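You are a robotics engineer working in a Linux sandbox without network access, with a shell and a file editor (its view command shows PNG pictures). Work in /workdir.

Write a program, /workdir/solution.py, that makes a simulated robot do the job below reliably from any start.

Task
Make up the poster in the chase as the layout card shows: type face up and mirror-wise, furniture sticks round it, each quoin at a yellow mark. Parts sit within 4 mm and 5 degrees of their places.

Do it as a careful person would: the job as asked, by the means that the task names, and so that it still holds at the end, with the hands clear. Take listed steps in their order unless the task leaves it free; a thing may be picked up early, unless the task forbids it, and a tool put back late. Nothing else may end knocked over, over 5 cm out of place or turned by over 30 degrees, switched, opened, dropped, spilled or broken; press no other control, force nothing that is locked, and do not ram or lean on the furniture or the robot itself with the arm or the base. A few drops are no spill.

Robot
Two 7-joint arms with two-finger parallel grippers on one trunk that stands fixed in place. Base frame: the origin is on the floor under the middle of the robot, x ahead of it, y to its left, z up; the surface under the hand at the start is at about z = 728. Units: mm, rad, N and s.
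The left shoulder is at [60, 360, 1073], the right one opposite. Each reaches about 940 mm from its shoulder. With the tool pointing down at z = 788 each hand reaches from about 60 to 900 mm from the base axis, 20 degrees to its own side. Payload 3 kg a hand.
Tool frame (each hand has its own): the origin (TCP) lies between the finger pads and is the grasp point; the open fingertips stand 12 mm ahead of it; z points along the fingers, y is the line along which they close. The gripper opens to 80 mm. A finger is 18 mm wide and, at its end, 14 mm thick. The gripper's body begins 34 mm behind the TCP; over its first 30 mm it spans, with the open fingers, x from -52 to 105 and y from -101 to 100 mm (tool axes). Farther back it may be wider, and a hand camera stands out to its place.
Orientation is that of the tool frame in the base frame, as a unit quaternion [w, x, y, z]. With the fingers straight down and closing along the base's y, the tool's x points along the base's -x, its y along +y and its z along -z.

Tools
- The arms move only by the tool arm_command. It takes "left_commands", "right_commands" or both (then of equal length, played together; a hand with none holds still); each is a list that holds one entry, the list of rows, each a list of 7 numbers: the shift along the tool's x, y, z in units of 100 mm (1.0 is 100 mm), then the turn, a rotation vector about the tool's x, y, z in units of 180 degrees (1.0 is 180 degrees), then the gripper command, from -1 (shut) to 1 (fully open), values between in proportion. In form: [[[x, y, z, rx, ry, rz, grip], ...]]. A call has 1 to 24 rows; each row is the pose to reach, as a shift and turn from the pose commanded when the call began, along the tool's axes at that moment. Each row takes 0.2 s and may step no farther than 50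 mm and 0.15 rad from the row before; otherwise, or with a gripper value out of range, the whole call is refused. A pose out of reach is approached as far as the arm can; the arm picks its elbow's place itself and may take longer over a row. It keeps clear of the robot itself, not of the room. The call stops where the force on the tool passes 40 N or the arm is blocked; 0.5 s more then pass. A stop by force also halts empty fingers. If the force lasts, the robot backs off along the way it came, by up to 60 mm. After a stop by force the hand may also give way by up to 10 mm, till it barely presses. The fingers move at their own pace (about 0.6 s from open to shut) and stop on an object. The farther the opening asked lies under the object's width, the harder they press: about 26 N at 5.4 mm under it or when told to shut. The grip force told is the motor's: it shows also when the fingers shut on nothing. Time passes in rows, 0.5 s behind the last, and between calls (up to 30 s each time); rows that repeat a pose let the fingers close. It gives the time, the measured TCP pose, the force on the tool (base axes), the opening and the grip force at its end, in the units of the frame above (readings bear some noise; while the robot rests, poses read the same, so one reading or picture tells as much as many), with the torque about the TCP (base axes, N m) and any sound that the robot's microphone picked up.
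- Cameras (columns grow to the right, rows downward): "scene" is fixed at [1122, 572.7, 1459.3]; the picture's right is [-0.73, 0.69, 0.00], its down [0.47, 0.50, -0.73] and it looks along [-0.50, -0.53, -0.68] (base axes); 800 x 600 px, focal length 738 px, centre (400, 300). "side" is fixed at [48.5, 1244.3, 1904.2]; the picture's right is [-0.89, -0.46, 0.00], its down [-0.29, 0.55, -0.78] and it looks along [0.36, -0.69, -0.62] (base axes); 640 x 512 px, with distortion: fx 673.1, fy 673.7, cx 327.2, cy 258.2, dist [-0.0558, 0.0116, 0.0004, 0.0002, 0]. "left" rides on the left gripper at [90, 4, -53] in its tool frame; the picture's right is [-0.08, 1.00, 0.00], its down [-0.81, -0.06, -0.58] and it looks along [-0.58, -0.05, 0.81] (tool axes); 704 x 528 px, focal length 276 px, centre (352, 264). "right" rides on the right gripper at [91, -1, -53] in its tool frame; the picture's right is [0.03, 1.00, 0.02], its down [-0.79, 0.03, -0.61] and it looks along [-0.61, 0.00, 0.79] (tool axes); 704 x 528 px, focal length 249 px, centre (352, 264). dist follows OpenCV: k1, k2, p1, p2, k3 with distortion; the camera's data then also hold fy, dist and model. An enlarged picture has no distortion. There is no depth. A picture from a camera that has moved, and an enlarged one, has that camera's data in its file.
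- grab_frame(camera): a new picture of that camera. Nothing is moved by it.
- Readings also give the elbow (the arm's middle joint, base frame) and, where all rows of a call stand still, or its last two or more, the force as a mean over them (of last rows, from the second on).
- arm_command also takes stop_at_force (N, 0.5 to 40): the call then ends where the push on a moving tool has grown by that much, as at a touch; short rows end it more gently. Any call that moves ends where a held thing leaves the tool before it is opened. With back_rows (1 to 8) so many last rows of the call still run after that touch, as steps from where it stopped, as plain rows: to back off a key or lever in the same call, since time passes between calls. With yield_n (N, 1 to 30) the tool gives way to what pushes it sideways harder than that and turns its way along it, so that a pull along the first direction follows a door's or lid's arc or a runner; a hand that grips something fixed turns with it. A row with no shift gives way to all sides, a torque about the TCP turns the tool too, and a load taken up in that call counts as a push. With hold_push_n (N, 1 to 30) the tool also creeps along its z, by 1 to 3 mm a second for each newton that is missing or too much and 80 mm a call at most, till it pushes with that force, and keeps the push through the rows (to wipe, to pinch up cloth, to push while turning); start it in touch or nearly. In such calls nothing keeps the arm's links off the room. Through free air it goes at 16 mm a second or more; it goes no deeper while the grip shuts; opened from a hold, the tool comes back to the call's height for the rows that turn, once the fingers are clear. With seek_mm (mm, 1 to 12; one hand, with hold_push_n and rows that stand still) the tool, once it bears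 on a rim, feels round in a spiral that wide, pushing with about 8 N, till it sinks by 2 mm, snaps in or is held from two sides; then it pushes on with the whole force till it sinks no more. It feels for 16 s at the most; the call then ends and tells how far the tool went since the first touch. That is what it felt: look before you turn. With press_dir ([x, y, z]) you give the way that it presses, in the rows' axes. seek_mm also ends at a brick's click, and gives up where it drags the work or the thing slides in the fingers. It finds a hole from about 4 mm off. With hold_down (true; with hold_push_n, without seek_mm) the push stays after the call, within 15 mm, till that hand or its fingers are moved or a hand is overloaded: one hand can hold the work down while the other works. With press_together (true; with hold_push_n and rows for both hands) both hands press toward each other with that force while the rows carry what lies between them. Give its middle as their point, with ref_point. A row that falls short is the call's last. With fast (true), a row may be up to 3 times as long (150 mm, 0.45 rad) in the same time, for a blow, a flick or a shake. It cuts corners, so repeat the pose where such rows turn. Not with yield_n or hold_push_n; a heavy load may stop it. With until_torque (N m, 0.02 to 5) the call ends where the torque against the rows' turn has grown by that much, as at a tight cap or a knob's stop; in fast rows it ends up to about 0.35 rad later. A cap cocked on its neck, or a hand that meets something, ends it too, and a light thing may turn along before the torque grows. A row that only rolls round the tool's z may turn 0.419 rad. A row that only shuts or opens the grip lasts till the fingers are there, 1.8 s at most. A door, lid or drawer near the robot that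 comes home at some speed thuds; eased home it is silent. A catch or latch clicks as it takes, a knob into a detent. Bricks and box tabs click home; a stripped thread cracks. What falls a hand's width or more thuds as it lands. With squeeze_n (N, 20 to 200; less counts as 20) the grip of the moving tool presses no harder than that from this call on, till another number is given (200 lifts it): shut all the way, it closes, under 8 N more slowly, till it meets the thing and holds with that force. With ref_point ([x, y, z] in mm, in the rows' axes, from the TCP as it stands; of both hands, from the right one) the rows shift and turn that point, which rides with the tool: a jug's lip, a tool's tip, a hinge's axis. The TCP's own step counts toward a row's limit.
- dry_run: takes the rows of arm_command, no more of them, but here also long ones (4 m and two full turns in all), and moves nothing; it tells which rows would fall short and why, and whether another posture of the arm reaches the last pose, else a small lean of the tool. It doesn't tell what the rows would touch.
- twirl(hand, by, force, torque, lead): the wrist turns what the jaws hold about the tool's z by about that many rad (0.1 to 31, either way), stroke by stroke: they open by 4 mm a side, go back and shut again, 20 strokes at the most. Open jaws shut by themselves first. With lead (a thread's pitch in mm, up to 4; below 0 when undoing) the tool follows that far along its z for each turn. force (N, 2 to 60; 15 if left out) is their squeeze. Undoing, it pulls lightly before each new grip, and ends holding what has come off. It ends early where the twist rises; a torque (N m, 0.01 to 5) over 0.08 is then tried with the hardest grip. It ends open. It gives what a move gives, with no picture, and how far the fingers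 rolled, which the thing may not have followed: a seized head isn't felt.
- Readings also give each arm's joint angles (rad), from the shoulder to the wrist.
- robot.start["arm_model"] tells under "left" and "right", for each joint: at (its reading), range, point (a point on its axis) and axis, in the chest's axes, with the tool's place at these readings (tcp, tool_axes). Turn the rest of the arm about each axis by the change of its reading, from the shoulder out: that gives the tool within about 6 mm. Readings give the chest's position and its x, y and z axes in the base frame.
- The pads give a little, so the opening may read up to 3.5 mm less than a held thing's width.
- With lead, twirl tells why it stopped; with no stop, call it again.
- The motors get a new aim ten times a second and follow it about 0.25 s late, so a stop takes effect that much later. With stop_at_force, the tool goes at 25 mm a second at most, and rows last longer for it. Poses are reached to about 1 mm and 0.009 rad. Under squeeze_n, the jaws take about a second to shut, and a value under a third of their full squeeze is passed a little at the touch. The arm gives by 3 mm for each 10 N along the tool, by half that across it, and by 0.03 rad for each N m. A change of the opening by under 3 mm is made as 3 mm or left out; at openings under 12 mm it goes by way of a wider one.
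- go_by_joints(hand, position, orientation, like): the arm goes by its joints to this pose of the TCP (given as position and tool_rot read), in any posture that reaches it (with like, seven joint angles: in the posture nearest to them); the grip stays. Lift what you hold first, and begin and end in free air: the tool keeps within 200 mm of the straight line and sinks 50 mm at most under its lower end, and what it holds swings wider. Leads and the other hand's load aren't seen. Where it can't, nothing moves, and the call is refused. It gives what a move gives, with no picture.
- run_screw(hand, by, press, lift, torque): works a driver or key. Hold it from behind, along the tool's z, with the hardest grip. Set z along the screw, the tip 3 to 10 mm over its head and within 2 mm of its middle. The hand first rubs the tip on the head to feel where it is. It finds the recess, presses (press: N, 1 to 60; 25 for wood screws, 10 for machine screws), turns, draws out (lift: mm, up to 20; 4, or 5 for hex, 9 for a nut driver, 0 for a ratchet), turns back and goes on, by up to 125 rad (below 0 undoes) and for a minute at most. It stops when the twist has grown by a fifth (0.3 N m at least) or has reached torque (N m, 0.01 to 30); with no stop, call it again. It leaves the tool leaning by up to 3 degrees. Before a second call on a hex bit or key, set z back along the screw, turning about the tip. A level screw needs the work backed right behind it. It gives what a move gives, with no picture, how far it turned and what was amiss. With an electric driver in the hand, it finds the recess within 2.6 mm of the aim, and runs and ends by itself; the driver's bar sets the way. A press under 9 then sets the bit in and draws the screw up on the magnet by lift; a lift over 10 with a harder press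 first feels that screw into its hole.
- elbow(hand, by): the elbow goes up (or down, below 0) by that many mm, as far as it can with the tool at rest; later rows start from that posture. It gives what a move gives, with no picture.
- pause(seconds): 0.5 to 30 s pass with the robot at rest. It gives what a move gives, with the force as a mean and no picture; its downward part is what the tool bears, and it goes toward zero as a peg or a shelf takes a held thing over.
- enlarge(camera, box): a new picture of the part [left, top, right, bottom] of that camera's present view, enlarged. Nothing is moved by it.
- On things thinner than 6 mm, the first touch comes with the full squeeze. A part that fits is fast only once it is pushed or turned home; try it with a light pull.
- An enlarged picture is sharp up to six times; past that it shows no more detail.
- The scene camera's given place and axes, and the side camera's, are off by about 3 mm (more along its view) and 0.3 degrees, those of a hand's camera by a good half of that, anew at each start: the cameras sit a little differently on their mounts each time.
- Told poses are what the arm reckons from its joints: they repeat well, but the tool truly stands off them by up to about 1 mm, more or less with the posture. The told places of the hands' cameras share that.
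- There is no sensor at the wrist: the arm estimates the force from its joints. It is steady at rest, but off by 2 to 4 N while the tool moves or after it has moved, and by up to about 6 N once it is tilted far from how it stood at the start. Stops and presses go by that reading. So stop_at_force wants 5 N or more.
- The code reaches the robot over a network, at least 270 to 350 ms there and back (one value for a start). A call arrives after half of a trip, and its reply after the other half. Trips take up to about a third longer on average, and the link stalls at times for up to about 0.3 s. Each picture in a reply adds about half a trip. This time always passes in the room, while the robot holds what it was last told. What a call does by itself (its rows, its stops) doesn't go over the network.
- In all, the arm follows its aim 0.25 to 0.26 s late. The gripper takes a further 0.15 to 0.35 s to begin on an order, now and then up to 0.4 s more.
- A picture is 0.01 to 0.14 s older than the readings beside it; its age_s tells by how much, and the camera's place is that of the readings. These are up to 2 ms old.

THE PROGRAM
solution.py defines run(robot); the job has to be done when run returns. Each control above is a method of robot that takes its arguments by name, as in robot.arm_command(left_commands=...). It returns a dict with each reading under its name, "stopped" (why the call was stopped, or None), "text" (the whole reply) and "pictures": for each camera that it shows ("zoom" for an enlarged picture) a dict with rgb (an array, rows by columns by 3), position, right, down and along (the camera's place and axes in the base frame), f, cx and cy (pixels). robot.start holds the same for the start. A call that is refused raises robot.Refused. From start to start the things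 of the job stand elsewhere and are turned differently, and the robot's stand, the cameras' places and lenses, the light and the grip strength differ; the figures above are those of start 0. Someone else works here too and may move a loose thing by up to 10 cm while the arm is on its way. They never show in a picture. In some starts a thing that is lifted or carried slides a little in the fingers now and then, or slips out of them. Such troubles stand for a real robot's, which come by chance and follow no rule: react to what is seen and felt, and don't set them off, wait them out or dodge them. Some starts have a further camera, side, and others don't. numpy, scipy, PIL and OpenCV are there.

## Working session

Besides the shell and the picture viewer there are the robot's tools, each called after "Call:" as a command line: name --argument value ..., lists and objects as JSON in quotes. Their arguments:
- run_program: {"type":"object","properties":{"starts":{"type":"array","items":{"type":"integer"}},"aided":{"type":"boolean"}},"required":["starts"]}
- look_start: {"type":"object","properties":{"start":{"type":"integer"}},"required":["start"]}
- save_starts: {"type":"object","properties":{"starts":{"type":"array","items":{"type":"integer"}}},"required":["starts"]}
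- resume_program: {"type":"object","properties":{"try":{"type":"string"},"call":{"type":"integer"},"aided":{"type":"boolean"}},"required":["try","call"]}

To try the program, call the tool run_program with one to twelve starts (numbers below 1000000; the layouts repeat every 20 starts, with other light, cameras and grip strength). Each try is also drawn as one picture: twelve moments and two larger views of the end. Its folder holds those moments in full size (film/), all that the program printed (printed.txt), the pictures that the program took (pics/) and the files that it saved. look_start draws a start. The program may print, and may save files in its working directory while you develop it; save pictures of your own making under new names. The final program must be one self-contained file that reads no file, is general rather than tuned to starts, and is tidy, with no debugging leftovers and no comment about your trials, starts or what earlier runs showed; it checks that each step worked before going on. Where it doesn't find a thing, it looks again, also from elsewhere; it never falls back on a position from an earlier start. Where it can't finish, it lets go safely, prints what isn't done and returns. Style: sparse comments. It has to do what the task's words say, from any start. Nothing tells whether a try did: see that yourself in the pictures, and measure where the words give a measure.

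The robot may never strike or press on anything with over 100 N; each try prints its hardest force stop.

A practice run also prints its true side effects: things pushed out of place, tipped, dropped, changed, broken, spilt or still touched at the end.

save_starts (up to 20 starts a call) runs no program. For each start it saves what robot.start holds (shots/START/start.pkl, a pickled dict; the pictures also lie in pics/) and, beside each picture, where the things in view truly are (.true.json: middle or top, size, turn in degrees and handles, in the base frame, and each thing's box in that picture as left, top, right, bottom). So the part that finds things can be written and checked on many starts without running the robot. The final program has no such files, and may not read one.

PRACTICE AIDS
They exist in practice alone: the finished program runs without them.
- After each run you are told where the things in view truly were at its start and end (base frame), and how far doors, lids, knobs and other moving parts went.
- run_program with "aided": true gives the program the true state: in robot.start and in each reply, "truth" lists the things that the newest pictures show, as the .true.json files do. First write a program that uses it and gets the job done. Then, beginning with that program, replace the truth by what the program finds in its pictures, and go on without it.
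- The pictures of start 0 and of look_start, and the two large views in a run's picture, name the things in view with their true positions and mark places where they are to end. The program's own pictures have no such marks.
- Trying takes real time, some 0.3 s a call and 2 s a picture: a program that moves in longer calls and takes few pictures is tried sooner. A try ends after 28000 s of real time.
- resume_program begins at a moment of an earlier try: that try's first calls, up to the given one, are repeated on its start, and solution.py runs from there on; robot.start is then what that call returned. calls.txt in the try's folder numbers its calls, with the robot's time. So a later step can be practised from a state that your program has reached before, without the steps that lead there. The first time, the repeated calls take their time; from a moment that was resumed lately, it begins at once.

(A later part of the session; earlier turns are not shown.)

```bash
cd /workdir; cat > dev/base1.py <<'E'
import numpy as np, pickle, cv2
from scipy.spatial.transform import Rotation as Rot
np.set_printoptions(precision=2, suppress=True, linewidth=200)
DOWN = np.diag([-1.0, 1.0, -1.0])
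def rot(v): return Rot.from_rotvec(v).as_matrix()
def rz(a): return rot([0, 0, a])
def axes(q): return rot([q[4], q[5], 0]) @ rz(q[3]) @ DOWN
LOG = []
class Arm:
    def __init__(s, robot, h):
        s.r, s.h, s.side = robot, h, 1 if h == 'left' else -1
        s.read(robot.start); s.cp, s.cR = s.p.copy(), s.R.copy(); s.q = np.r_[s.p, 0, 0, 0]; s.w = 80
        c = robot.start['pictures'][h]
        s.t, s.M, s.f = s.R.T @ (c['position'] - s.p), s.R.T @ np.array([c['right'], c['down'], c['along']]).T, c['f']
    def read(s, r):
        s.last = r
        s.p = np.array(r[s.h + '_position']); s.R = Rot.from_quat(np.roll(r[s.h + '_tool_rot'], -1)).as_matrix()
        s.width = r[s.h + '_grip_width']; s.force = np.array(r[s.h + '_ft_force'])
    def go(s, q=None, w=None, step=45, hold=0, **kw):
        q = s.q if q is None else np.array(q, float); d = q - s.q
        if w is not None: s.w = w
        n = int(max(1, np.ceil(np.linalg.norm(d[:3]) / step), np.ceil((abs(d[3]) + np.hypot(d[4], d[5])) / .13)))
        qs = [s.q + d * k / n for k in range(1, n + 1)] + [q] * hold
        while qs:
            now, qs = qs[:24], qs[24:]
            rows = [[*map(float, s.cR.T @ (x[:3] - s.cp) / 100), *map(float, Rot.from_matrix(s.cR.T @ axes(x)).as_rotvec() / np.pi), s.w / 40 - 1] for x in now]
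            r = s.r.arm_command(**{s.h + '_commands': [rows]}, **kw); s.read(r)
            s.q = now[-1].copy(); s.cp, s.cR = s.q[:3].copy(), axes(s.q)
            extra = [l for l in r['text'].split('\n') if not l.startswith(('time', 'left_', 'right_', 'chest', 'left joints', 'right joints'))]
            if extra and not (len(extra) == 1 and 'as much as was asked' in extra[0]): print('   !!', r['time'], extra)
            if r['stopped'] or np.linalg.norm(s.p - s.cp) > 3:
                if not r['stopped']: print('   miss', s.p - s.cp)
                s.cp = s.p.copy(); s.q[:3] = s.p
                if Rot.from_matrix(s.cR.T @ s.R).magnitude() > .015:
                    s.cR = s.R.copy(); y = np.arctan2(-s.R[1, 0], -s.R[0, 0]); best = min(now, key=lambda x: np.linalg.norm(x[:3] - s.p) + 100 * np.linalg.norm(axes(x) - s.R)); s.q[3:] = best[3:]
                return r['stopped'] or 'short'
            s.cp += .3 * (s.p - s.cp)
    def keep(s, c, tag, r, **kw):
        c = dict(c); c['rgb'] = cv2.imencode('.png', c['rgb'])[1]
        LOG.append(dict(tag=tag, hand=s.h, cam=c, p=s.p, R=s.R, width=s.width, truth=r.get('truth'), joints=s.last[s.h + '_joint angles'], **kw))
    def box(s, box, tag, **kw):
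        r = s.r.enlarge(camera=s.h, box=box); s.keep(r['pictures']['zoom'], tag, r, **kw); return r
    def zoom(s, pts, tag, **kw):
        q = (np.array(pts) - s.p - s.R @ s.t) @ (s.R @ s.M)
        uv = [352, 264] + s.f * q[:, :2] / np.maximum(q[:, 2:], 5)
        lo, hi = np.clip(uv.min(0), 0, [600, 440]), np.clip(uv.max(0), [100, 80], [704, 528])
        return s.box([int(x) for x in (*lo, *hi)], tag, **kw)
    def campose(s, C, yaw, tilt):
        q = np.r_[0, 0, 0, yaw, (rz(yaw) @ [0, tilt, 0])[:2]]
        q[:3] = np.array(C) - axes(q) @ s.t
        return s.go(q, hold=1)
def ring(P, r): return [np.array(P) + [r * np.cos(a), r * np.sin(a), 0] for a in np.arange(8) * np.pi / 4]
E
cat dev/base1.py - > solution.py <<'E'

def run(robot):
    try: work(robot)
    finally: pickle.dump(LOG, open('log.pkl', 'wb'))

def work(robot):
    arms = [Arm(robot, 'left'), Arm(robot, 'right')]
    T = {(t['name'], tuple(t['centre'])): t for t in robot.start['truth']}
    z0 = robot.start['truth'][0]['foot_top_z'][0]
    def park(a): a.go([380, a.side * 470, 1020, 0, 0, 0])
    for a in arms: park(a)
    for a in arms:
        for y in (330, 110):
            a.campose([550, a.side * y + 20, 1090], 0, .3)
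            a.box([117, 0, 587, 352], 'survey')
        for yaw, tilt in ((0, .3), (-1.5, .3), (-3, .3)):
            a.campose([600, 20, 1010], a.side * yaw, tilt)
            a.box([117, 0, 587, 352], 'chase')
        park(a)
    for a in arms:
        for k, t in enumerate(T.values()):
            c = np.array(t['centre'])
            if c[0] > 690 or (c[1] > 0) != (a.side > 0): continue
            az = np.arctan2(c[1] - a.side * 360, c[0] - 60)
            mid = az - a.side * .785
            yaw = mid + (np.radians(t['yaw']) - mid + np.pi / 2) % np.pi - np.pi / 2
            a.go([*(c[:2] + (rz(yaw) @ [50, 0, 0])[:2]), z0 + 110, yaw, 0, 0], w=80, hold=1)
            r = a.zoom(ring(c, max(t['size']) / 2 + 25), 'pre', name=t['name'])
            now = [x for x in r['truth'] if x['name'] == t['name'] and np.linalg.norm(np.array(x['centre']) - c) < 3]
            if not now:
                print('MOVED', t, r['truth']); continue
            over = 8 if k % 2 else 13
            top = z0 + t['size'][2]
            a.go([*c[:2], top + 20, yaw, 0, 0], w=t['size'][1] + 12)
            if a.go([*c[:2], top + 12 - over, yaw, 0, 0], step=5, stop_at_force=10):
                print('blocked', t['name']); a.go(a.q + [0, 0, 80, 0, 0, 0]); continue
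            a.go(w=0, hold=2); w0 = a.width; gf = a.last[a.h + '_grasp_force']
            qg = a.q.copy()
            s1 = a.go(qg + [0, 0, 45, 0, 0, 0], step=15, hold=1)
            L = t['size'][0] / 2 + 15
            def inhand(tag):
                r = a.zoom([a.p + a.R @ [x, y, z] for x in (-L, min(L, 75)) for y in (-35, 35) for z in (-5, 35)], tag, name=t['name'])
                me = min([x for x in r['truth'] if x['name'] == t['name']] or [t], key=lambda x: np.linalg.norm(x['centre'] - a.p))
                return a.R.T @ (me['centre'] - a.p), me['tilt'], a.width
            h1 = inhand('held1')
            s2 = s1 or a.go([600, 20, qg[2] + 45, -a.side * 1.57, 0, 0], step=35, hold=1)
            h2 = inhand('held2')
            print(t['name'], 'over', over, 'w', w0, gf, h1, h2)
            if s1 or s2 or a.width < 2:
                print('LOST', s1, s2); a.go(a.q + [0, 0, 80, 0, 0, 0], w=80); a.box([0, 0, 704, 528], 'lost'); continue
            s3 = a.go(qg + [0, 0, 45, 0, 0, 0], step=35)
            if not s3:
                a.go(qg + [0, 0, 20, 0, 0, 0], step=15)
                a.go(qg - [0, 0, 3, 0, 0, 0], step=3, stop_at_force=6); print('      down at', a.p - qg[:3], a.width)
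                a.go(w=t['size'][1] + 10, hold=1)
            else: print('LOST', s3)
            a.go(a.q + [0, 0, 70, 0, 0, 0])
        park(a)
E
```

```text
(no output)
```

Call:
run_program --starts '[0,1,2,3,4,5,6,7,9,10,11,12]' --aided true

```text
start 0: the program ran to its end; ended at 350 s after 193 calls; force stops 1, the hardest at 40 N; side effects: none; picture: runs/006_start0/film.png
truly, at the start (base frame, mm): wide furniture stick middle [829.0, -285.0, 736.0], turned -96.0 degrees; wide furniture stick middle [682.0, -183.0, 736.0], turned -89.0 degrees; poster letter t middle [615.0, 319.0, 740.0], turned -101.0 degrees; poster letter n middle [615.0, 209.0, 740.0], turned -94.0 degrees; poster letter i middle [502.0, -61.0, 740.0], turned 21.0 degrees; poster letter r middle [556.0, 260.0, 740.0], turned -157.0 degrees; poster letter p middle [539.0, 318.0, 740.0], turned -78.0 degrees; star ornament middle [530.0, 396.0, 740.0], turned 92.0 degrees; poster letter e middle [611.0, 382.0, 740.0], turned 76.0 degrees; poster letter l middle [700.0, 202.0, 740.0], turned -54.0 degrees; poster letter a middle [718.0, 279.0, 740.0], turned 94.0 degrees; poster letter s middle [495.0, 217.0, 740.0], turned 13.0 degrees; thick brass rule middle [633.0, -180.0, 740.0], turned 100.0 degrees; narrow furniture stick middle [670.0, -313.0, 736.0], turned -152.0 degrees; narrow furniture stick middle [574.0, -201.0, 736.0], turned -86.0 degrees; poster quoin middle [713.0, 401.0, 736.0], turned -10.0 degrees
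truly, at the end (base frame, mm): wide furniture stick middle [829.0, -285.0, 736.0], turned -96.0 degrees; wide furniture stick middle [745.0, -177.0, 736.0], turned -94.0 degrees; poster letter t middle [615.0, 319.0, 740.0], turned -101.0 degrees; poster letter n middle [615.0, 209.0, 740.0], turned -94.0 degrees; poster letter i middle [501.0, -61.0, 740.0], turned 21.0 degrees; poster letter r middle [557.0, 260.0, 740.0], turned -157.0 degrees; poster letter p middle [539.0, 319.0, 740.0], turned -78.0 degrees; star ornament middle [531.0, 396.0, 740.0], turned 92.0 degrees; poster letter e middle [612.0, 382.0, 740.0], turned 76.0 degrees; poster letter l middle [700.0, 202.0, 740.0], turned -54.0 degrees; poster letter a middle [718.0, 279.0, 740.0], turned 94.0 degrees; poster letter s middle [496.0, 218.0, 740.0], turned 13.0 degrees; thick brass rule middle [633.0, -180.0, 740.0], turned 100.0 degrees; narrow furniture stick middle [670.0, -313.0, 736.0], turned -152.0 degrees; narrow furniture stick middle [574.0, -201.0, 736.0], turned -86.0 degrees; poster quoin middle [713.0, 401.0, 736.0], turned -10.0 degrees
 N']
   !! 289.2 ['stops so far: 1, the hardest at 40 N']
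thick brass rule over 13 w 5.7 26.0 (array([-0.3 ,  0.36, 10.4 ]), 0, 5.7) (array([-1.12,  1.05, 10.99]), 0, 5.7)
   !! 291.8 ['stops so far: 1, the hardest at 40 N']
   !! 293.0 ['stops so far: 1, the hardest at 40 N']
   !! 295.7 ['stops so far: 1, the hardest at 40 N', "stopped in row 8 (right hand): the force on the tool changed by as much as was asked; the commanded pose now lies on the row's line, as far along as the tool got"]
      down at [ 0.1 -0.3  0.1] 5.7
   !! 297.4 ['stops so far: 1, the hardest at 40 N']
   !! 298.7 ['stops so far: 1, the hardest at 40 N']
   !! 301.8 ['stops so far: 1, the hardest at 40 N']
   !! 304.0 ['stops so far: 1, the hardest at 40 N']
   !! 305.7 ['stops so far: 1, the hardest at 40 N']
   !! 307.5 ['stops so far: 1, the hardest at 40 N']
   !! 309.2 ['stops so far: 1, the hardest at 40 N']
   !! 313.0 ['stops so far: 1, the hardest at 40 N']
narrow furniture stick over 8 w 12.4 25.9 (array([ 0.08, -0.  , 12.5 ]), 0, 12.2) (array([-0.15, -0.58, 12.1 ]), 1, 12.2)
   !! 316.5 ['stops so far: 1, the hardest at 40 N']
   !! 317.8 ['stops so far: 1, the hardest at 40 N']
   !! 320.5 ['stops so far: 1, the hardest at 40 N', "stopped in row 8 (right hand): the force on the tool changed by as much as was asked; the commanded pose now lies on the row's line, as far along as the tool got"]
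      down at [ 0.3 -0.2  0.3] 12.2
   !! 322.1 ['stops so far: 1, the hardest at 40 N']
   !! 323.4 ['stops so far: 1, the hardest at 40 N']
   !! 326.3 ['stops so far: 1, the hardest at 40 N']
   !! 328.6 ['stops so far: 1, the hardest at 40 N']
   !! 330.4 ['stops so far: 1, the hardest at 40 N']
   !! 332.2 ['stops so far: 1, the hardest at 40 N']
   !! 333.9 ['stops so far: 1, the hardest at 40 N']
   !! 337.1 ['stops so far: 1, the hardest at 40 N']
narrow furniture stick over 13 w 12.4 26.2 (array([ 0.21, -0.28,  7.1 ]), 0, 12.4) (array([0.16, 0.1 , 6.5 ]), 0, 12.4)
   !! 339.9 ['stops so far: 1, the hardest at 40 N']
   !! 341.2 ['stops so far: 1, the hardest at 40 N']
   !! 343.9 ['stops so far: 1, the hardest at 40 N', "stopped in row 8 (right hand): the force on the tool changed by as much as was asked; the commanded pose now lies on the row's line, as far along as the tool got"]
      down at [ 0.2 -0.1  0. ] 12.4
   !! 345.4 ['stops so far: 1, the hardest at 40 N']
   !! 346.7 ['stops so far: 1, the hardest at 40 N']
   !! 350.2 ['stops so far: 1, the hardest at 40 N']

start 1: the program ran to its end; ended at 428 s after 241 calls; force stops 0; side effects: none; picture: runs/006_start1/film.png
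truly, at the start (base frame, mm): wide furniture stick middle [678.0, -263.0, 731.0], turned 153.0 degrees; wide furniture stick middle [667.0, -180.0, 731.0], turned 159.0 degrees; poster letter t middle [517.0, 246.0, 735.0], turned 110.0 degrees; poster letter n middle [663.0, 184.0, 735.0], turned -152.0 degrees; poster letter i middle [676.0, 246.0, 735.0], turned 28.0 degrees; poster letter r middle [440.0, -164.0, 735.0], turned -110.0 degrees; poster letter p middle [427.0, 311.0, 735.0], turned 74.0 degrees; star ornament middle [627.0, 250.0, 735.0], turned 7.0 degrees; poster letter e middle [501.0, 175.0, 735.0], turned 69.0 degrees; poster letter l middle [425.0, 181.0, 735.0], turned 82.0 degrees; poster letter a middle [562.0, 167.0, 735.0], turned 3.0 degrees; poster letter s middle [500.0, 313.0, 735.0], turned -20.0 degrees; thick brass rule middle [576.0, -265.0, 735.0], turned -85.0 degrees; narrow furniture stick middle [521.0, -291.0, 731.0], turned -91.0 degrees; narrow furniture stick middle [473.0, -231.0, 731.0], turned -104.0 degrees; poster quoin middle [582.0, 358.0, 732.0], turned -12.0 degrees
truly, at the end (base frame, mm): wide furniture stick middle [678.0, -263.0, 731.0], turned 153.0 degrees; wide furniture stick middle [667.0, -180.0, 731.0], turned 159.0 degrees; poster letter t middle [517.0, 246.0, 735.0], turned 110.0 degrees; poster letter n middle [663.0, 184.0, 735.0], turned -152.0 degrees; poster letter i middle [676.0, 246.0, 735.0], turned 28.0 degrees; poster letter r middle [394.0, -252.0, 735.0], turned -101.0 degrees; poster letter p middle [427.0, 312.0, 735.0], turned 74.0 degrees; star ornament middle [627.0, 250.0, 735.0], turned 7.0 degrees; poster letter e middle [500.0, 176.0, 735.0], turned 69.0 degrees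; poster letter l middle [425.0, 182.0, 735.0], turned 91.0 degrees; poster letter a middle [548.0, 156.0, 735.0], turned 67.0 degrees; poster letter s middle [498.0, 314.0, 735.0], turned -20.0 degrees; thick brass rule middle [576.0, -265.0, 735.0], turned -85.0 degrees; narrow furniture stick middle [522.0, -290.0, 731.0], turned -91.0 degrees; narrow furniture stick middle [474.0, -231.0, 731.0], turned -104.0 degrees; poster quoin middle [582.0, 358.0, 732.0], turned -12.0 degrees
[ 0.41, -0.34, 10.  ]), 0, 41.2) (array([0.5 , 0.17, 9.6 ]), 0, 41.2)
      down at [0.3 0.4 0. ] 41.2
star ornament over 8 w 41.2 21.6 (array([-0.83,  0.23, 15.3 ]), 0, 41.2) (array([-1.4, -0.2, 14.8]), 0, 41.2)
      down at [-0.3  0.2 -0.2] 41.2
poster letter e over 13 w 41.2 22.0 (array([-0.5 , -0.45,  9.9 ]), 0, 41.2) (array([0.3 , 0.23, 9.9 ]), 0, 41.2)
      down at [ 0.2 -0.3 -0.2] 41.2
   !! 218.2 ['stopped in row 4 (left hand): the held thing left the tool; the commanded pose is now the measured one']
poster letter l over 8 w 41.2 21.7 (array([ 0.74, -0.01, 60.3 ]), 0, 19.9) (array([ 0.74, -0.01, 60.3 ]), 0, 19.9)
LOST stopped in row 4 (left hand): the held thing left the tool; the commanded pose is now the measured one stopped in row 4 (left hand): the held thing left the tool; the commanded pose is now the measured one
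   !! 232.8 ['stopped in row 4 (left hand): the held thing left the tool; the commanded pose is now the measured one']
poster letter a over 13 w 41.2 22.0 (array([ 14.3 , -10.11,  55.62]), 0, 31.4) (array([ 14.3 , -10.11,  55.62]), 0, 31.4)
LOST stopped in row 4 (left hand): the held thing left the tool; the commanded pose is now the measured one stopped in row 4 (left hand): the held thing left the tool; the commanded pose is now the measured one
poster letter s over 8 w 41.2 22.0 (array([ 0.86, -0.82, 14.5 ]), 0, 41.2) (array([ 0.54, -0.44, 14.6 ]), 0, 41.2)
      down at [ 0.2  0.7 -0.5] 41.2
poster quoin over 8 w 15.6 21.9 (array([-0.37, -0.05, 12.5 ]), 0, 15.6) (array([ 0.22, -0.78, 14.3 ]), 0, 15.6)
      down at [ 0.4 -0.3  2.1] 15.6
wide furniture stick over 13 w 20.5 22.1 (array([ 0.53, -0.13,  6.6 ]), 0, 20.5) (array([ 1.71, -0.8 ,  6.6 ]), 0, 20.5)
      down at [ 0.5 -0.2  0.5] 20.5
wide furniture stick over 8 w 20.3 22.1 (array([ 1.09, -0.09, 11.8 ]), 0, 20.3) (array([ 1.43, -0.54, 12.01]), 1, 20.3)
      down at [0.8 0.1 0. ] 20.3
poster letter r over 8 w 0.0 17.5 (array([98.02, 13.17, 59.34]), 0, 0.0) (array([271.63, 206.35,  59.49]), 0, 0.0)
LOST None None
thick brass rule over 13 w 5.9 22.0 (array([ 0.36, -0.8 , 10.41]), 0, 5.9) (array([ 0.27, -1.07, 11.8 ]), 0, 5.9)
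      down at [-0.2  0.3  4.3] 5.9
narrow furniture stick over 8 w 12.3 21.9 (array([-0.82, -0.17, 11.6 ]), 0, 12.3) (array([-0.91, -0.99, 10.8 ]), 0, 12.3)
      down at [ 0.2  0.3 -0.5] 12.3
narrow furniture stick over 13 w 12.5 22.0 (array([-0.22, -0.75,  6.4 ]), 0, 12.5) (array([ 0.28, -0.8 ,  6.4 ]), 0, 12.5)
      down at [ 0.4 -0.7 -0.2] 12.5

start 2: the program ran to its end; ended at 357 s after 210 calls; force stops 0; side effects: none; picture: runs/006_start2/film.png
truly, at the start (base frame, mm): wide furniture stick middle [468.0, -254.0, 746.0], turned -94.0 degrees; wide furniture stick middle [553.0, -271.0, 746.0], turned -131.0 degrees; poster letter t middle [724.0, -85.0, 750.0], turned -63.0 degrees; poster letter n middle [429.0, 52.0, 750.0], turned 47.0 degrees; poster letter i middle [422.0, 157.0, 750.0], turned -71.0 degrees; poster letter r middle [652.0, 221.0, 750.0], turned 106.0 degrees; poster letter p middle [546.0, 319.0, 750.0], turned 172.0 degrees; star ornament middle [628.0, 109.0, 750.0], turned 160.0 degrees; poster letter e middle [544.0, 106.0, 750.0], turned -108.0 degrees; poster letter l middle [734.0, -11.0, 750.0], turned -43.0 degrees; poster letter a middle [505.0, 170.0, 750.0], turned 96.0 degrees; poster letter s middle [642.0, 283.0, 750.0], turned -94.0 degrees; thick brass rule middle [643.0, -273.0, 750.0], turned 88.0 degrees; narrow furniture stick middle [750.0, -235.0, 746.0], turned -128.0 degrees; narrow furniture stick middle [554.0, -413.0, 746.0], turned -1.0 degrees; poster quoin middle [436.0, -55.0, 747.0], turned 99.0 degrees
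truly, at the end (base frame, mm): wide furniture stick middle [467.0, -254.0, 746.0], turned -94.0 degrees; wide furniture stick middle [552.0, -270.0, 746.0], turned -131.0 degrees; poster letter t middle [724.0, -85.0, 750.0], turned -63.0 degrees; poster letter n middle [429.0, 52.0, 750.0], turned 47.0 degrees; poster letter i middle [423.0, 157.0, 750.0], turned -71.0 degrees; poster letter r middle [652.0, 220.0, 750.0], turned 106.0 degrees; poster letter p middle [546.0, 319.0, 750.0], turned 172.0 degrees; star ornament middle [628.0, 110.0, 750.0], turned 160.0 degrees; poster letter e middle [544.0, 106.0, 750.0], turned -108.0 degrees; poster letter l middle [734.0, -11.0, 750.0], turned -43.0 degrees; poster letter a middle [506.0, 170.0, 750.0], turned 96.0 degrees; poster letter s middle [642.0, 283.0, 750.0], turned -94.0 degrees; thick brass rule middle [643.0, -273.0, 750.0], turned 88.0 degrees; narrow furniture stick middle [750.0, -235.0, 746.0], turned -128.0 degrees; narrow furniture stick middle [554.0, -412.0, 746.0], turned -1.0 degrees; poster quoin middle [435.0, -55.0, 747.0], turned 99.0 degrees
poster letter n over 8 w 40.6 42.3 (array([-0.54,  0.13, 15.5 ]), 0, 40.6) (array([ 0.12, -0.22, 14.7 ]), 0, 40.6)
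      down at [ 0.1 -0.4  0. ] 40.6
poster letter i over 13 w 40.9 43.3 (array([-0.36,  0.07, 10.5 ]), 0, 40.9) (array([-0.43,  0.  , 10.2 ]), 0, 40.9)
      down at [0.8 0.  0. ] 40.9
poster letter r over 8 w 40.6 42.8 (array([-0.77, -0.43, 15.  ]), 0, 40.6) (array([-0.36,  0.3 , 14.6 ]), 0, 40.6)
      down at [ 0.2 -0.3  0.2] 40.6
poster letter p over 13 w 40.9 43.1 (array([-0.19, -0.05,  9.3 ]), 0, 40.9) (array([0.96, 0.  , 9.89]), 0, 40.9)
      down at [ 0.6 -0.2 -0.3] 40.9
star ornament over 8 w 40.6 43.3 (array([ 0.58,  0.43, 15.4 ]), 0, 40.6) (array([ 1.  ,  0.56, 15.1 ]), 0, 40.6)
      down at [ 0.5  0.1 -0.2] 40.6
poster letter e over 13 w 40.9 43.2 (array([ 0.04,  0.81, 10.2 ]), 0, 40.9) (array([ 0.3 ,  0.27, 10.1 ]), 0, 40.9)
      down at [ 0.3 -0.1  0.3] 40.9
poster letter a over 13 w 40.9 42.8 (array([-0.15, -0.33, 10.5 ]), 0, 40.9) (array([ 0.22,  0.59, 10.1 ]), 0, 40.9)
      down at [ 0.3 -0.1  0.5] 40.9
poster letter s over 8 w 40.6 42.9 (array([ 0.45, -0.15, 14.4 ]), 0, 40.6) (array([ 0.89,  0.71, 15.5 ]), 0, 40.6)
      down at [ 0.1 -0.2  0. ] 40.6
wide furniture stick over 13 w 20.1 43.2 (array([0.13, 0.37, 7.2 ]), 0, 20.1) (array([-0.5 ,  0.87,  6.9 ]), 0, 20.1)
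      down at [ 0.8  0.4 -0.1] 20.1
wide furniture stick over 8 w 20.1 42.6 (array([-0.14,  0.93, 11.9 ]), 0, 20.1) (array([ 0.15,  1.08, 11.6 ]), 0, 20.1)
      down at [-0.2  0.8  0.1] 20.1
thick brass rule over 13 w 5.6 42.6 (array([-0.1 ,  0.97, 11.4 ]), 0, 5.6) (array([ 0.17,  1.1 , 10.1 ]), 0, 5.6)
      down at [ 0.7 -0.1  0.2] 5.6
narrow furniture stick over 13 w 12.2 42.9 (array([0.4 , 0.51, 7.  ]), 0, 12.2) (array([-0.52,  1.31,  6.3 ]), 0, 12.2)
      down at [ 1.1 -0.1  0.1] 12.2
poster quoin over 8 w 15.2 43.1 (array([ 0.06,  1.09, 12.1 ]), 0, 15.2) (array([-0.17,  0.8 , 12.4 ]), 0, 15.2)
      down at [-0.5  0.4  0. ] 15.2

start 3: the program ran to its end; ended at 372 s after 229 calls; force stops 0; side effects: none; picture: runs/006_start3/film.png
truly, at the start (base frame, mm): wide furniture stick middle [682.0, -274.0, 730.0], turned -79.0 degrees; wide furniture stick middle [633.0, -344.0, 730.0], turned -96.0 degrees; poster letter t middle [534.0, 92.0, 734.0], turned 92.0 degrees; poster letter n middle [406.0, 201.0, 734.0], turned 156.0 degrees; poster letter i middle [654.0, 179.0, 734.0], turned -111.0 degrees; poster letter r middle [513.0, 205.0, 734.0], turned -33.0 degrees; poster letter p middle [433.0, 11.0, 734.0], turned -16.0 degrees; star ornament middle [560.0, 294.0, 734.0], turned 108.0 degrees; poster letter e middle [518.0, 347.0, 734.0], turned -67.0 degrees; poster letter l middle [419.0, 310.0, 734.0], turned 102.0 degrees; poster letter a middle [643.0, 104.0, 734.0], turned 52.0 degrees; poster letter s middle [424.0, -146.0, 734.0], turned -122.0 degrees; thick brass rule middle [591.0, -280.0, 734.0], turned -119.0 degrees; narrow furniture stick middle [748.0, -375.0, 730.0], turned -97.0 degrees; narrow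 furniture stick middle [461.0, -320.0, 730.0], turned -96.0 degrees; poster quoin middle [425.0, 113.0, 731.0], turned -33.0 degrees
truly, at the end (base frame, mm): wide furniture stick middle [682.0, -275.0, 730.0], turned -79.0 degrees; wide furniture stick middle [633.0, -345.0, 730.0], turned -96.0 degrees; poster letter t middle [534.0, 92.0, 734.0], turned 92.0 degrees; poster letter n middle [471.0, 141.0, 734.0], turned 161.0 degrees; poster letter i middle [653.0, 179.0, 734.0], turned -111.0 degrees; poster letter r middle [542.0, 135.0, 734.0], turned -60.0 degrees; poster letter p middle [434.0, 11.0, 734.0], turned -16.0 degrees; star ornament middle [583.0, 189.0, 734.0], turned -70.0 degrees; poster letter e middle [518.0, 348.0, 734.0], turned -67.0 degrees; poster letter l middle [419.0, 310.0, 734.0], turned 102.0 degrees; poster letter a middle [643.0, 105.0, 734.0], turned 52.0 degrees; poster letter s middle [425.0, -146.0, 734.0], turned -122.0 degrees; thick brass rule middle [592.0, -281.0, 734.0], turned -119.0 degrees; narrow furniture stick middle [748.0, -375.0, 730.0], turned -97.0 degrees; narrow furniture stick middle [461.0, -319.0, 730.0], turned -96.0 degrees; poster quoin middle [425.0, 113.0, 731.0], turned -33.0 degrees
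 [ 0.4 -0.7  0.2] 41.1
poster letter n over 8 w 0.0 28.0 (array([-84.3 , -28.22,  59.79]), 0, 0.0) (array([ 120.73, -129.41,   60.13]), 0, 0.0)
LOST None None
poster letter i over 13 w 41.1 38.1 (array([-0.08, -0.47, 10.8 ]), 0, 41.1) (array([ 0.23,  0.67, 10.2 ]), 0, 41.1)
      down at [-0.1  0.2  0.1] 41.1
   !! 120.6 ['stopped in row 5 (left hand): the held thing left the tool; the commanded pose is now the measured one']
poster letter r over 8 w 41.1 37.5 (array([ 0.64,  0.32, 15.2 ]), 0, 41.1) (array([35.43, -3.33, 59.76]), 0, 0.0)
LOST None stopped in row 5 (left hand): the held thing left the tool; the commanded pose is now the measured one
poster letter p over 13 w 41.1 38.0 (array([-1.01,  0.38,  9.6 ]), 0, 41.1) (array([-0.89,  0.04, 10.3 ]), 0, 41.1)
      down at [ 0.   0.1 -0.2] 41.1
star ornament over 8 w 40.7 38.3 (array([ 0.31,  0.04, 16.  ]), 0, 40.7) (array([ 1.46,  0.18, 14.59]), 0, 40.7)
   !! 161.9 ['stopped in row 8 (left hand): the held thing left the tool; the commanded pose is now the measured one']
LOST stopped in row 8 (left hand): the held thing left the tool; the commanded pose is now the measured one
poster letter e over 13 w 41.1 37.9 (array([ 0.74, -0.43, 10.9 ]), 0, 41.1) (array([ 0.52, -0.15, 10.7 ]), 0, 41.1)
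      down at [0.5 0.5 0.4] 41.1
poster letter l over 8 w 40.7 38.2 (array([ 0.18, -0.1 , 15.1 ]), 0, 40.7) (array([ 0.2, -0.2, 15.8]), 0, 40.7)
      down at [-0.5 -0.1  0.1] 40.7
poster letter a over 13 w 41.1 37.7 (array([-0.82, -1.09,  9.8 ]), 0, 41.1) (array([0.4, 0. , 9.9]), 0, 41.1)
      down at [0.1 0.5 0. ] 41.1
poster quoin over 8 w 15.5 38.1 (array([-0.02,  0.31, 12.  ]), 0, 15.5) (array([-0.15, -0.18, 12.8 ]), 0, 15.5)
      down at [-0.1  0.3 -0.1] 15.5
wide furniture stick over 13 w 20.4 38.0 (array([ 0.16, -0.19,  6.1 ]), 0, 20.4) (array([ 0.13, -0.61,  6.5 ]), 0, 20.4)
      down at [ 0.2 -0.2 -0.4] 20.4
wide furniture stick over 8 w 20.0 38.0 (array([ 1.41, -0.3 , 10.39]), 0, 20.0) (array([ 0.85,  0.12, 11.1 ]), 0, 20.0)
      down at [ 0.1  0.6 -0.8] 20.0
poster letter s over 8 w 40.7 38.3 (array([-0.07, -0.35, 15.5 ]), 0, 40.7) (array([ 0.25, -0.35, 16.2 ]), 0, 40.7)
      down at [0.  0.2 0.5] 40.7
thick brass rule over 13 w 5.5 38.1 (array([ 0.7 , -0.85, 10.7 ]), 0, 5.5) (array([ 0.52, -0.78, 10.1 ]), 0, 5.5)
      down at [0.8 0.1 0. ] 5.5
narrow furniture stick over 13 w 12.2 38.0 (array([-1.03, -0.43,  6.9 ]), 0, 12.2) (array([-0.49, -0.23,  7.4 ]), 0, 12.2)
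      down at [0.4 0.4 2.3] 12.2

start 4: the program ran to its end; ended at 317 s after 186 calls; force stops 0; side effects: none; picture: runs/006_start4/film.png
truly, at the start (base frame, mm): wide furniture stick middle [755.0, -234.0, 744.0], turned -92.0 degrees; wide furniture stick middle [556.0, -286.0, 744.0], turned 105.0 degrees; poster letter t middle [796.0, 23.0, 748.0], turned -163.0 degrees; poster letter n middle [566.0, 307.0, 748.0], turned 95.0 degrees; poster letter i middle [579.0, 200.0, 748.0], turned -125.0 degrees; poster letter r middle [671.0, 239.0, 748.0], turned 126.0 degrees; poster letter p middle [502.0, 424.0, 748.0], turned -72.0 degrees; star ornament middle [462.0, 281.0, 748.0], turned -99.0 degrees; poster letter e middle [484.0, 202.0, 748.0], turned -147.0 degrees; poster letter l middle [467.0, -276.0, 748.0], turned 78.0 degrees; poster letter a middle [774.0, 272.0, 748.0], turned 150.0 degrees; poster letter s middle [500.0, -194.0, 748.0], turned 177.0 degrees; thick brass rule middle [697.0, -361.0, 748.0], turned 19.0 degrees; narrow furniture stick middle [606.0, -245.0, 744.0], turned -97.0 degrees; narrow furniture stick middle [686.0, -193.0, 744.0], turned -100.0 degrees; poster quoin middle [671.0, 414.0, 745.0], turned -90.0 degrees
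truly, at the end (base frame, mm): wide furniture stick middle [755.0, -234.0, 744.0], turned -92.0 degrees; wide furniture stick middle [600.0, 22.0, 750.0], turned 89.0 degrees; poster letter t middle [796.0, 23.0, 748.0], turned -163.0 degrees; poster letter n middle [566.0, 307.0, 748.0], turned 95.0 degrees; poster letter i middle [517.0, 246.0, 748.0], turned -123.0 degrees; poster letter r middle [672.0, 238.0, 748.0], turned 126.0 degrees; poster letter p middle [499.0, 422.0, 748.0], turned -72.0 degrees; star ornament middle [461.0, 281.0, 748.0], turned -99.0 degrees; poster letter e middle [485.0, 202.0, 748.0], turned -147.0 degrees; poster letter l middle [468.0, -276.0, 748.0], turned 78.0 degrees; poster letter a middle [774.0, 272.0, 748.0], turned 150.0 degrees; poster letter s middle [501.0, -195.0, 748.0], turned 177.0 degrees; thick brass rule middle [697.0, -361.0, 748.0], turned 19.0 degrees; narrow furniture stick middle [606.0, -246.0, 744.0], turned -97.0 degrees; narrow furniture stick middle [686.0, -194.0, 744.0], turned -100.0 degrees; poster quoin middle [671.0, 415.0, 745.0], turned -90.0 degrees
poster letter n over 8 w 41.0 26.7 (array([ 0.09, -0.13, 15.3 ]), 0, 41.0) (array([-0.04,  0.08, 15.1 ]), 1, 41.0)
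      down at [ 0.5  0.  -0.3] 41.0
poster letter i over 13 w 0.0 21.2 (array([  2.25, -76.86,  55.07]), 0, 0.0) (array([226.94, -80.79,  54.43]), 0, 0.0)
LOST None None
poster letter r over 8 w 41.0 27.0 (array([ 0.07, -0.05, 15.5 ]), 0, 41.0) (array([ 0.  , -0.14, 14.9 ]), 0, 41.0)
      down at [ 0.8 -0.4  0.2] 41.0
   !! 125.6 ['stopped in row 4 (left hand): the held thing left the tool; the commanded pose is now the measured one']
poster letter p over 13 w 41.3 27.1 (array([-0.85, -3.38, 55.61]), 0, 31.2) (array([-0.85, -3.38, 55.61]), 0, 31.2)
LOST stopped in row 4 (left hand): the held thing left the tool; the commanded pose is now the measured one stopped in row 4 (left hand): the held thing left the tool; the commanded pose is now the measured one
star ornament over 8 w 41.0 26.8 (array([-0.5 ,  0.37, 15.6 ]), 0, 41.0) (array([-0.58,  0.36, 15.3 ]), 0, 41.0)
      down at [-0.7  0.2  0.6] 41.0
poster letter e over 13 w 41.3 26.8 (array([ 0.16,  0.56, 10.1 ]), 0, 41.3) (array([ 0.76,  0.04, 10.3 ]), 0, 41.3)
      down at [ 0.8 -0.1 -0.3] 41.3
poster quoin over 8 w 15.6 27.0 (array([ 0.28,  0.38, 11.6 ]), 1, 15.6) (array([ 1.04, -0.07, 12.6 ]), 1, 15.6)
      down at [ 0.4  0.1 -0.3] 15.6
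   miss [-3.   1.1 -0.1]
wide furniture stick over 8 w 20.3 27.4 (array([-0.12,  0.17, 10.9 ]), 1, 20.3) (array([ 1.14, -0.99, 11.9 ]), 1, 20.3)
LOST None short
poster letter l over 8 w 41.3 26.6 (array([-0.4 ,  0.04, 15.  ]), 0, 41.3) (array([-0.38,  0.12, 15.4 ]), 0, 41.3)
      down at [ 0.6 -0.5 -0.4] 41.3
poster letter s over 8 w 41.3 26.8 (array([-0.26, -0.69, 16.  ]), 0, 41.3) (array([ 1.14, -0.61, 15.9 ]), 0, 41.3)
      down at [ 0.4 -0.1 -0.1] 41.0
narrow furniture stick over 8 w 12.1 27.4 (array([ 0.07,  0.53, 12.4 ]), 0, 12.1) (array([ 0.05, -0.72, 11.9 ]), 0, 12.1)
      down at [ 0.2 -0.1 -0.4] 12.1
narrow furniture stick over 13 w 12.5 27.0 (array([-0.43, -0.25,  6.6 ]), 0, 12.5) (array([ 0.68, -0.6 ,  7.2 ]), 0, 12.5)
      down at [0.9 0.1 0.1] 12.5

start 5: the program ran to its end; ended at 316 s after 178 calls; force stops 0; side effects: none; picture: runs/006_start5/film.png
truly, at the start (base frame, mm): wide furniture stick middle [612.0, -258.0, 732.0], turned 110.0 degrees; wide furniture stick middle [563.0, -309.0, 732.0], turned 91.0 degrees; poster letter t middle [640.0, 208.0, 735.0], turned 76.0 degrees; poster letter n middle [783.0, 262.0, 735.0], turned -41.0 degrees; poster letter i middle [521.0, 266.0, 735.0], turned 86.0 degrees; poster letter r middle [602.0, 288.0, 735.0], turned 32.0 degrees; poster letter p middle [750.0, 178.0, 735.0], turned -2.0 degrees; star ornament middle [442.0, -241.0, 735.0], turned 20.0 degrees; poster letter e middle [519.0, 422.0, 735.0], turned -126.0 degrees; poster letter l middle [438.0, 326.0, 735.0], turned 114.0 degrees; poster letter a middle [452.0, -164.0, 735.0], turned 66.0 degrees; poster letter s middle [436.0, 234.0, 735.0], turned -92.0 degrees; thick brass rule middle [770.0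, 1.0, 735.0], turned -62.0 degrees; narrow furniture stick middle [755.0, -164.0, 732.0], turned 90.0 degrees; narrow furniture stick middle [691.0, -256.0, 732.0], turned 82.0 degrees; poster quoin middle [488.0, 358.0, 732.0], turned 159.0 degrees
truly, at the end (base frame, mm): wide furniture stick middle [613.0, -259.0, 732.0], turned 105.0 degrees; wide furniture stick middle [563.0, -308.0, 732.0], turned 91.0 degrees; poster letter t middle [641.0, 208.0, 735.0], turned 76.0 degrees; poster letter n middle [783.0, 262.0, 735.0], turned -41.0 degrees; poster letter i middle [521.0, 266.0, 735.0], turned 86.0 degrees; poster letter r middle [603.0, 288.0, 735.0], turned 32.0 degrees; poster letter p middle [750.0, 178.0, 735.0], turned -2.0 degrees; star ornament middle [442.0, -240.0, 735.0], turned 20.0 degrees; poster letter e middle [520.0, 422.0, 735.0], turned -126.0 degrees; poster letter l middle [438.0, 326.0, 735.0], turned 114.0 degrees; poster letter a middle [452.0, -163.0, 735.0], turned 66.0 degrees; poster letter s middle [436.0, 235.0, 735.0], turned -91.0 degrees; thick brass rule middle [770.0, 1.0, 735.0], turned -62.0 degrees; narrow furniture stick middle [755.0, -164.0, 732.0], turned 90.0 degrees; narrow furniture stick middle [691.0, -256.0, 732.0], turned 82.0 degrees; poster quoin middle [488.0, 357.0, 732.0], turned 159.0 degrees
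poster letter t over 13 w 41.0 35.9 (array([-0.21, -0.02, 10.2 ]), 0, 41.0) (array([ 0.4 ,  0.33, 10.1 ]), 0, 41.0)
      down at [ 0.5  0.  -0.1] 41.0
poster letter i over 13 w 41.0 35.8 (array([-0.23,  0.02, 11.3 ]), 0, 41.0) (array([-0.1 , -0.07, 10.6 ]), 0, 41.0)
      down at [ 0.1 -0.1  0. ] 41.0
poster letter r over 8 w 40.8 36.1 (array([ 0.47, -0.74, 15.2 ]), 0, 40.8) (array([-0.84, -0.2 , 15.3 ]), 0, 40.8)
      down at [ 0.3  0.5 -0.3] 40.8
poster letter e over 13 w 41.0 35.8 (array([ 0.13,  0.14, 10.1 ]), 0, 41.0) (array([ 0.24, -0.41,  9.9 ]), 0, 41.0)
      down at [ 0.9  0.1 -0.3] 41.0
poster letter l over 8 w 40.8 36.2 (array([-0.41, -0.34, 16.1 ]), 0, 40.8) (array([ 0.26, -0.04, 15.2 ]), 0, 40.8)
      down at [-0.2  0.4  0.3] 40.8
poster letter s over 8 w 40.8 36.2 (array([ 1.  ,  0.11, 15.3 ]), 0, 40.8) (array([-0.3 , -0.06, 14.9 ]), 0, 40.8)
      down at [0.  0.5 0.4] 40.8
poster quoin over 8 w 15.4 35.7 (array([-0.17, -0.18, 13.  ]), 0, 15.4) (array([-0.06, -0.1 , 13.  ]), 0, 15.4)
      down at [ 0.2 -0.2  0.4] 15.4
   !! 238.7 ['stopped in row 4 (right hand): the held thing left the tool; the commanded pose is now the measured one']
wide furniture stick over 13 w 20.3 36.2 (array([ 0.76, -0.72, 52.1 ]), 0, 0.0) (array([ 0.76, -0.72, 52.1 ]), 0, 0.0)
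LOST stopped in row 4 (right hand): the held thing left the tool; the commanded pose is now the measured one stopped in row 4 (right hand): the held thing left the tool; the commanded pose is now the measured one
wide furniture stick over 8 w 20.2 35.6 (array([-1.14,  0.44, 11.8 ]), 0, 20.2) (array([-0.63, -0.27, 11.5 ]), 0, 20.2)
      down at [ 0.3  0.1 -0.5] 20.2
star ornament over 8 w 40.8 36.3 (array([-0.65,  0.46, 16.  ]), 0, 40.8) (array([-0.38, -0.66, 15.2 ]), 0, 40.8)
      down at [-0.3  0.4  0.2] 40.8
poster letter a over 13 w 41.0 36.5 (array([-0.92,  0.43, 10.8 ]), 0, 41.0) (array([-1.57, -0.12, 10.09]), 0, 41.0)
      down at [0.1 0.3 0.1] 41.0

start 6: the program ran to its end; ended at 368 s after 210 calls; force stops 0; side effects: none; picture: runs/006_start6/film.png
truly, at the start (base frame, mm): wide furniture stick middle [702.0, -196.0, 735.0], turned -80.0 degrees; wide furniture stick middle [591.0, -244.0, 735.0], turned -88.0 degrees; poster letter t middle [559.0, 224.0, 739.0], turned -60.0 degrees; poster letter n middle [541.0, 423.0, 739.0], turned 96.0 degrees; poster letter i middle [776.0, 261.0, 739.0], turned -94.0 degrees; poster letter r middle [849.0, 292.0, 739.0], turned -162.0 degrees; poster letter p middle [680.0, 325.0, 739.0], turned 87.0 degrees; star ornament middle [634.0, 427.0, 739.0], turned -146.0 degrees; poster letter e middle [630.0, 203.0, 739.0], turned 0.0 degrees; poster letter l middle [432.0, 197.0, 739.0], turned -13.0 degrees; poster letter a middle [690.0, 229.0, 739.0], turned -132.0 degrees; poster letter s middle [406.0, -218.0, 739.0], turned -34.0 degrees; thick brass rule middle [496.0, -178.0, 739.0], turned 92.0 degrees; narrow furniture stick middle [551.0, -193.0, 735.0], turned -98.0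 degrees; narrow furniture stick middle [633.0, -168.0, 735.0], turned 101.0 degrees; poster quoin middle [387.0, -49.0, 736.0], turned -136.0 degrees
truly, at the end (base frame, mm): wide furniture stick middle [702.0, -196.0, 735.0], turned -80.0 degrees; wide furniture stick middle [591.0, -245.0, 735.0], turned -88.0 degrees; poster letter t middle [559.0, 224.0, 739.0], turned -60.0 degrees; poster letter n middle [542.0, 423.0, 739.0], turned 96.0 degrees; poster letter i middle [776.0, 261.0, 739.0], turned -94.0 degrees; poster letter r middle [849.0, 292.0, 739.0], turned -162.0 degrees; poster letter p middle [680.0, 324.0, 739.0], turned 87.0 degrees; star ornament middle [635.0, 427.0, 739.0], turned -146.0 degrees; poster letter e middle [630.0, 202.0, 739.0], turned 0.0 degrees; poster letter l middle [432.0, 196.0, 739.0], turned -13.0 degrees; poster letter a middle [691.0, 229.0, 739.0], turned -132.0 degrees; poster letter s middle [406.0, -218.0, 739.0], turned -34.0 degrees; thick brass rule middle [497.0, -178.0, 739.0], turned 92.0 degrees; narrow furniture stick middle [552.0, -193.0, 735.0], turned -98.0 degrees; narrow furniture stick middle [633.0, -168.0, 735.0], turned 101.0 degrees; poster quoin middle [387.0, -48.0, 736.0], turned -136.0 degrees
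poster letter t over 13 w 40.9 39.9 (array([-0.2 , -0.22,  9.9 ]), 0, 40.9) (array([ 0.47,  0.1 , 10.5 ]), 0, 40.9)
      down at [-0.2  0.2  0. ] 40.9
poster letter n over 8 w 41.2 39.7 (array([ 0.23,  0.27, 14.7 ]), 0, 41.2) (array([ 0.22, -0.22, 15.1 ]), 1, 41.2)
      down at [ 0.5 -0.2 -0.4] 41.2
poster letter p over 13 w 40.9 40.1 (array([-0.77,  0.57,  9.8 ]), 0, 40.9) (array([-1.39, -0.46, 10.6 ]), 0, 40.9)
      down at [0.9 0.2 0. ] 40.9
star ornament over 8 w 40.9 40.1 (array([-1.29, -0.56, 14.9 ]), 0, 40.9) (array([-1.18, -0.27, 14.1 ]), 1, 40.9)
      down at [ 0.1 -0.2 -0.5] 40.9
poster letter e over 13 w 40.9 39.9 (array([ 0.1 , -0.44, 10.4 ]), 0, 40.9) (array([-0.2 ,  0.12,  8.7 ]), 0, 40.9)
      down at [-0.1 -0.4 -0.1] 40.9
poster letter l over 8 w 40.7 40.8 (array([ 0.53, -0.26, 15.2 ]), 0, 40.7) (array([-0.58, -0.07, 15.6 ]), 0, 40.7)
      down at [ 0.3 -0.1  0.5] 40.7
poster letter a over 13 w 40.9 39.9 (array([-0.5 ,  0.93,  9.7 ]), 0, 40.9) (array([-0.41,  0.02, 10.3 ]), 0, 40.9)
      down at [0.9 0.2 0.2] 40.9
wide furniture stick over 8 w 20.0 39.4 (array([ 1.05, -0.47, 12.  ]), 0, 20.0) (array([ 1.08,  0.22, 11.9 ]), 0, 20.0)
      down at [ 0.6 -0.5  0.2] 20.0
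poster letter s over 8 w 40.9 39.7 (array([-0.23, -0.59, 15.1 ]), 0, 40.9) (array([ 0.46, -0.12, 15.2 ]), 0, 40.9)
      down at [-0.4 -0.5 -0.7] 40.9
thick brass rule over 13 w 5.5 39.7 (array([ 0.25,  0.29, 10.2 ]), 0, 5.5) (array([ 0.  , -0.63, 10.6 ]), 0, 5.5)
      down at [1.  0.2 0.6] 5.5
narrow furniture stick over 8 w 12.2 40.3 (array([-0.16, -0.22, 11.9 ]), 0, 12.2) (array([-0.5 ,  0.17, 11.3 ]), 0, 12.0)
      down at [ 0.7  0.1 -0.2] 12.0
narrow furniture stick over 13 w 12.2 40.5 (array([-0.2 , -0.14,  7.1 ]), 0, 12.2) (array([0.7, 0. , 6.9]), 0, 12.2)
      down at [-0.2 -0.1  0.2] 12.2
poster quoin over 8 w 15.4 39.8 (array([-0.39, -0.1 , 11.2 ]), 1, 15.4) (array([-0.02,  0.35, 11.2 ]), 1, 15.4)
      down at [ 0.4  0.7 -0.9] 15.4

start 7: the program ran to its end; ended at 385 s after 210 calls; force stops 0; side effects: none; picture: runs/006_start7/film.png
truly, at the start (base frame, mm): wide furniture stick middle [789.0, -347.0, 741.0], turned -105.0 degrees; wide furniture stick middle [633.0, -260.0, 741.0], turned 93.0 degrees; poster letter t middle [517.0, -424.0, 744.0], turned 138.0 degrees; poster letter n middle [647.0, 160.0, 744.0], turned 138.0 degrees; poster letter i middle [453.0, 261.0, 744.0], turned -43.0 degrees; poster letter r middle [428.0, -96.0, 744.0], turned 67.0 degrees; poster letter p middle [542.0, 382.0, 744.0], turned -84.0 degrees; star ornament middle [575.0, 293.0, 744.0], turned 158.0 degrees; poster letter e middle [572.0, 179.0, 744.0], turned 135.0 degrees; poster letter l middle [441.0, 68.0, 744.0], turned 112.0 degrees; poster letter a middle [708.0, 216.0, 744.0], turned 133.0 degrees; poster letter s middle [720.0, 30.0, 744.0], turned 177.0 degrees; thick brass rule middle [544.0, -267.0, 744.0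], turned -100.0 degrees; narrow furniture stick middle [584.0, -291.0, 741.0], turned -88.0 degrees; narrow furniture stick middle [505.0, -247.0, 741.0], turned -85.0 degrees; poster quoin middle [448.0, -302.0, 741.0], turned -150.0 degrees
truly, at the end (base frame, mm): wide furniture stick middle [789.0, -347.0, 741.0], turned -105.0 degrees; wide furniture stick middle [633.0, -261.0, 741.0], turned 93.0 degrees; poster letter t middle [517.0, -423.0, 744.0], turned 137.0 degrees; poster letter n middle [647.0, 160.0, 744.0], turned 138.0 degrees; poster letter i middle [453.0, 262.0, 744.0], turned -43.0 degrees; poster letter r middle [429.0, -96.0, 744.0], turned 67.0 degrees; poster letter p middle [543.0, 382.0, 744.0], turned -84.0 degrees; star ornament middle [576.0, 293.0, 744.0], turned 158.0 degrees; poster letter e middle [572.0, 180.0, 744.0], turned 135.0 degrees; poster letter l middle [442.0, 68.0, 744.0], turned 112.0 degrees; poster letter a middle [708.0, 216.0, 744.0], turned 133.0 degrees; poster letter s middle [720.0, 30.0, 744.0], turned 177.0 degrees; thick brass rule middle [545.0, -268.0, 744.0], turned -100.0 degrees; narrow furniture stick middle [585.0, -292.0, 741.0], turned -88.0 degrees; narrow furniture stick middle [505.0, -246.0, 741.0], turned -85.0 degrees; poster quoin middle [449.0, -302.0, 741.0], turned -150.0 degrees
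poster letter n over 8 w 41.0 21.8 (array([-0.59,  0.56, 15.6 ]), 0, 41.0) (array([ 0.48,  0.24, 15.4 ]), 1, 41.0)
      down at [-0.4 -0.2 -0.1] 41.0
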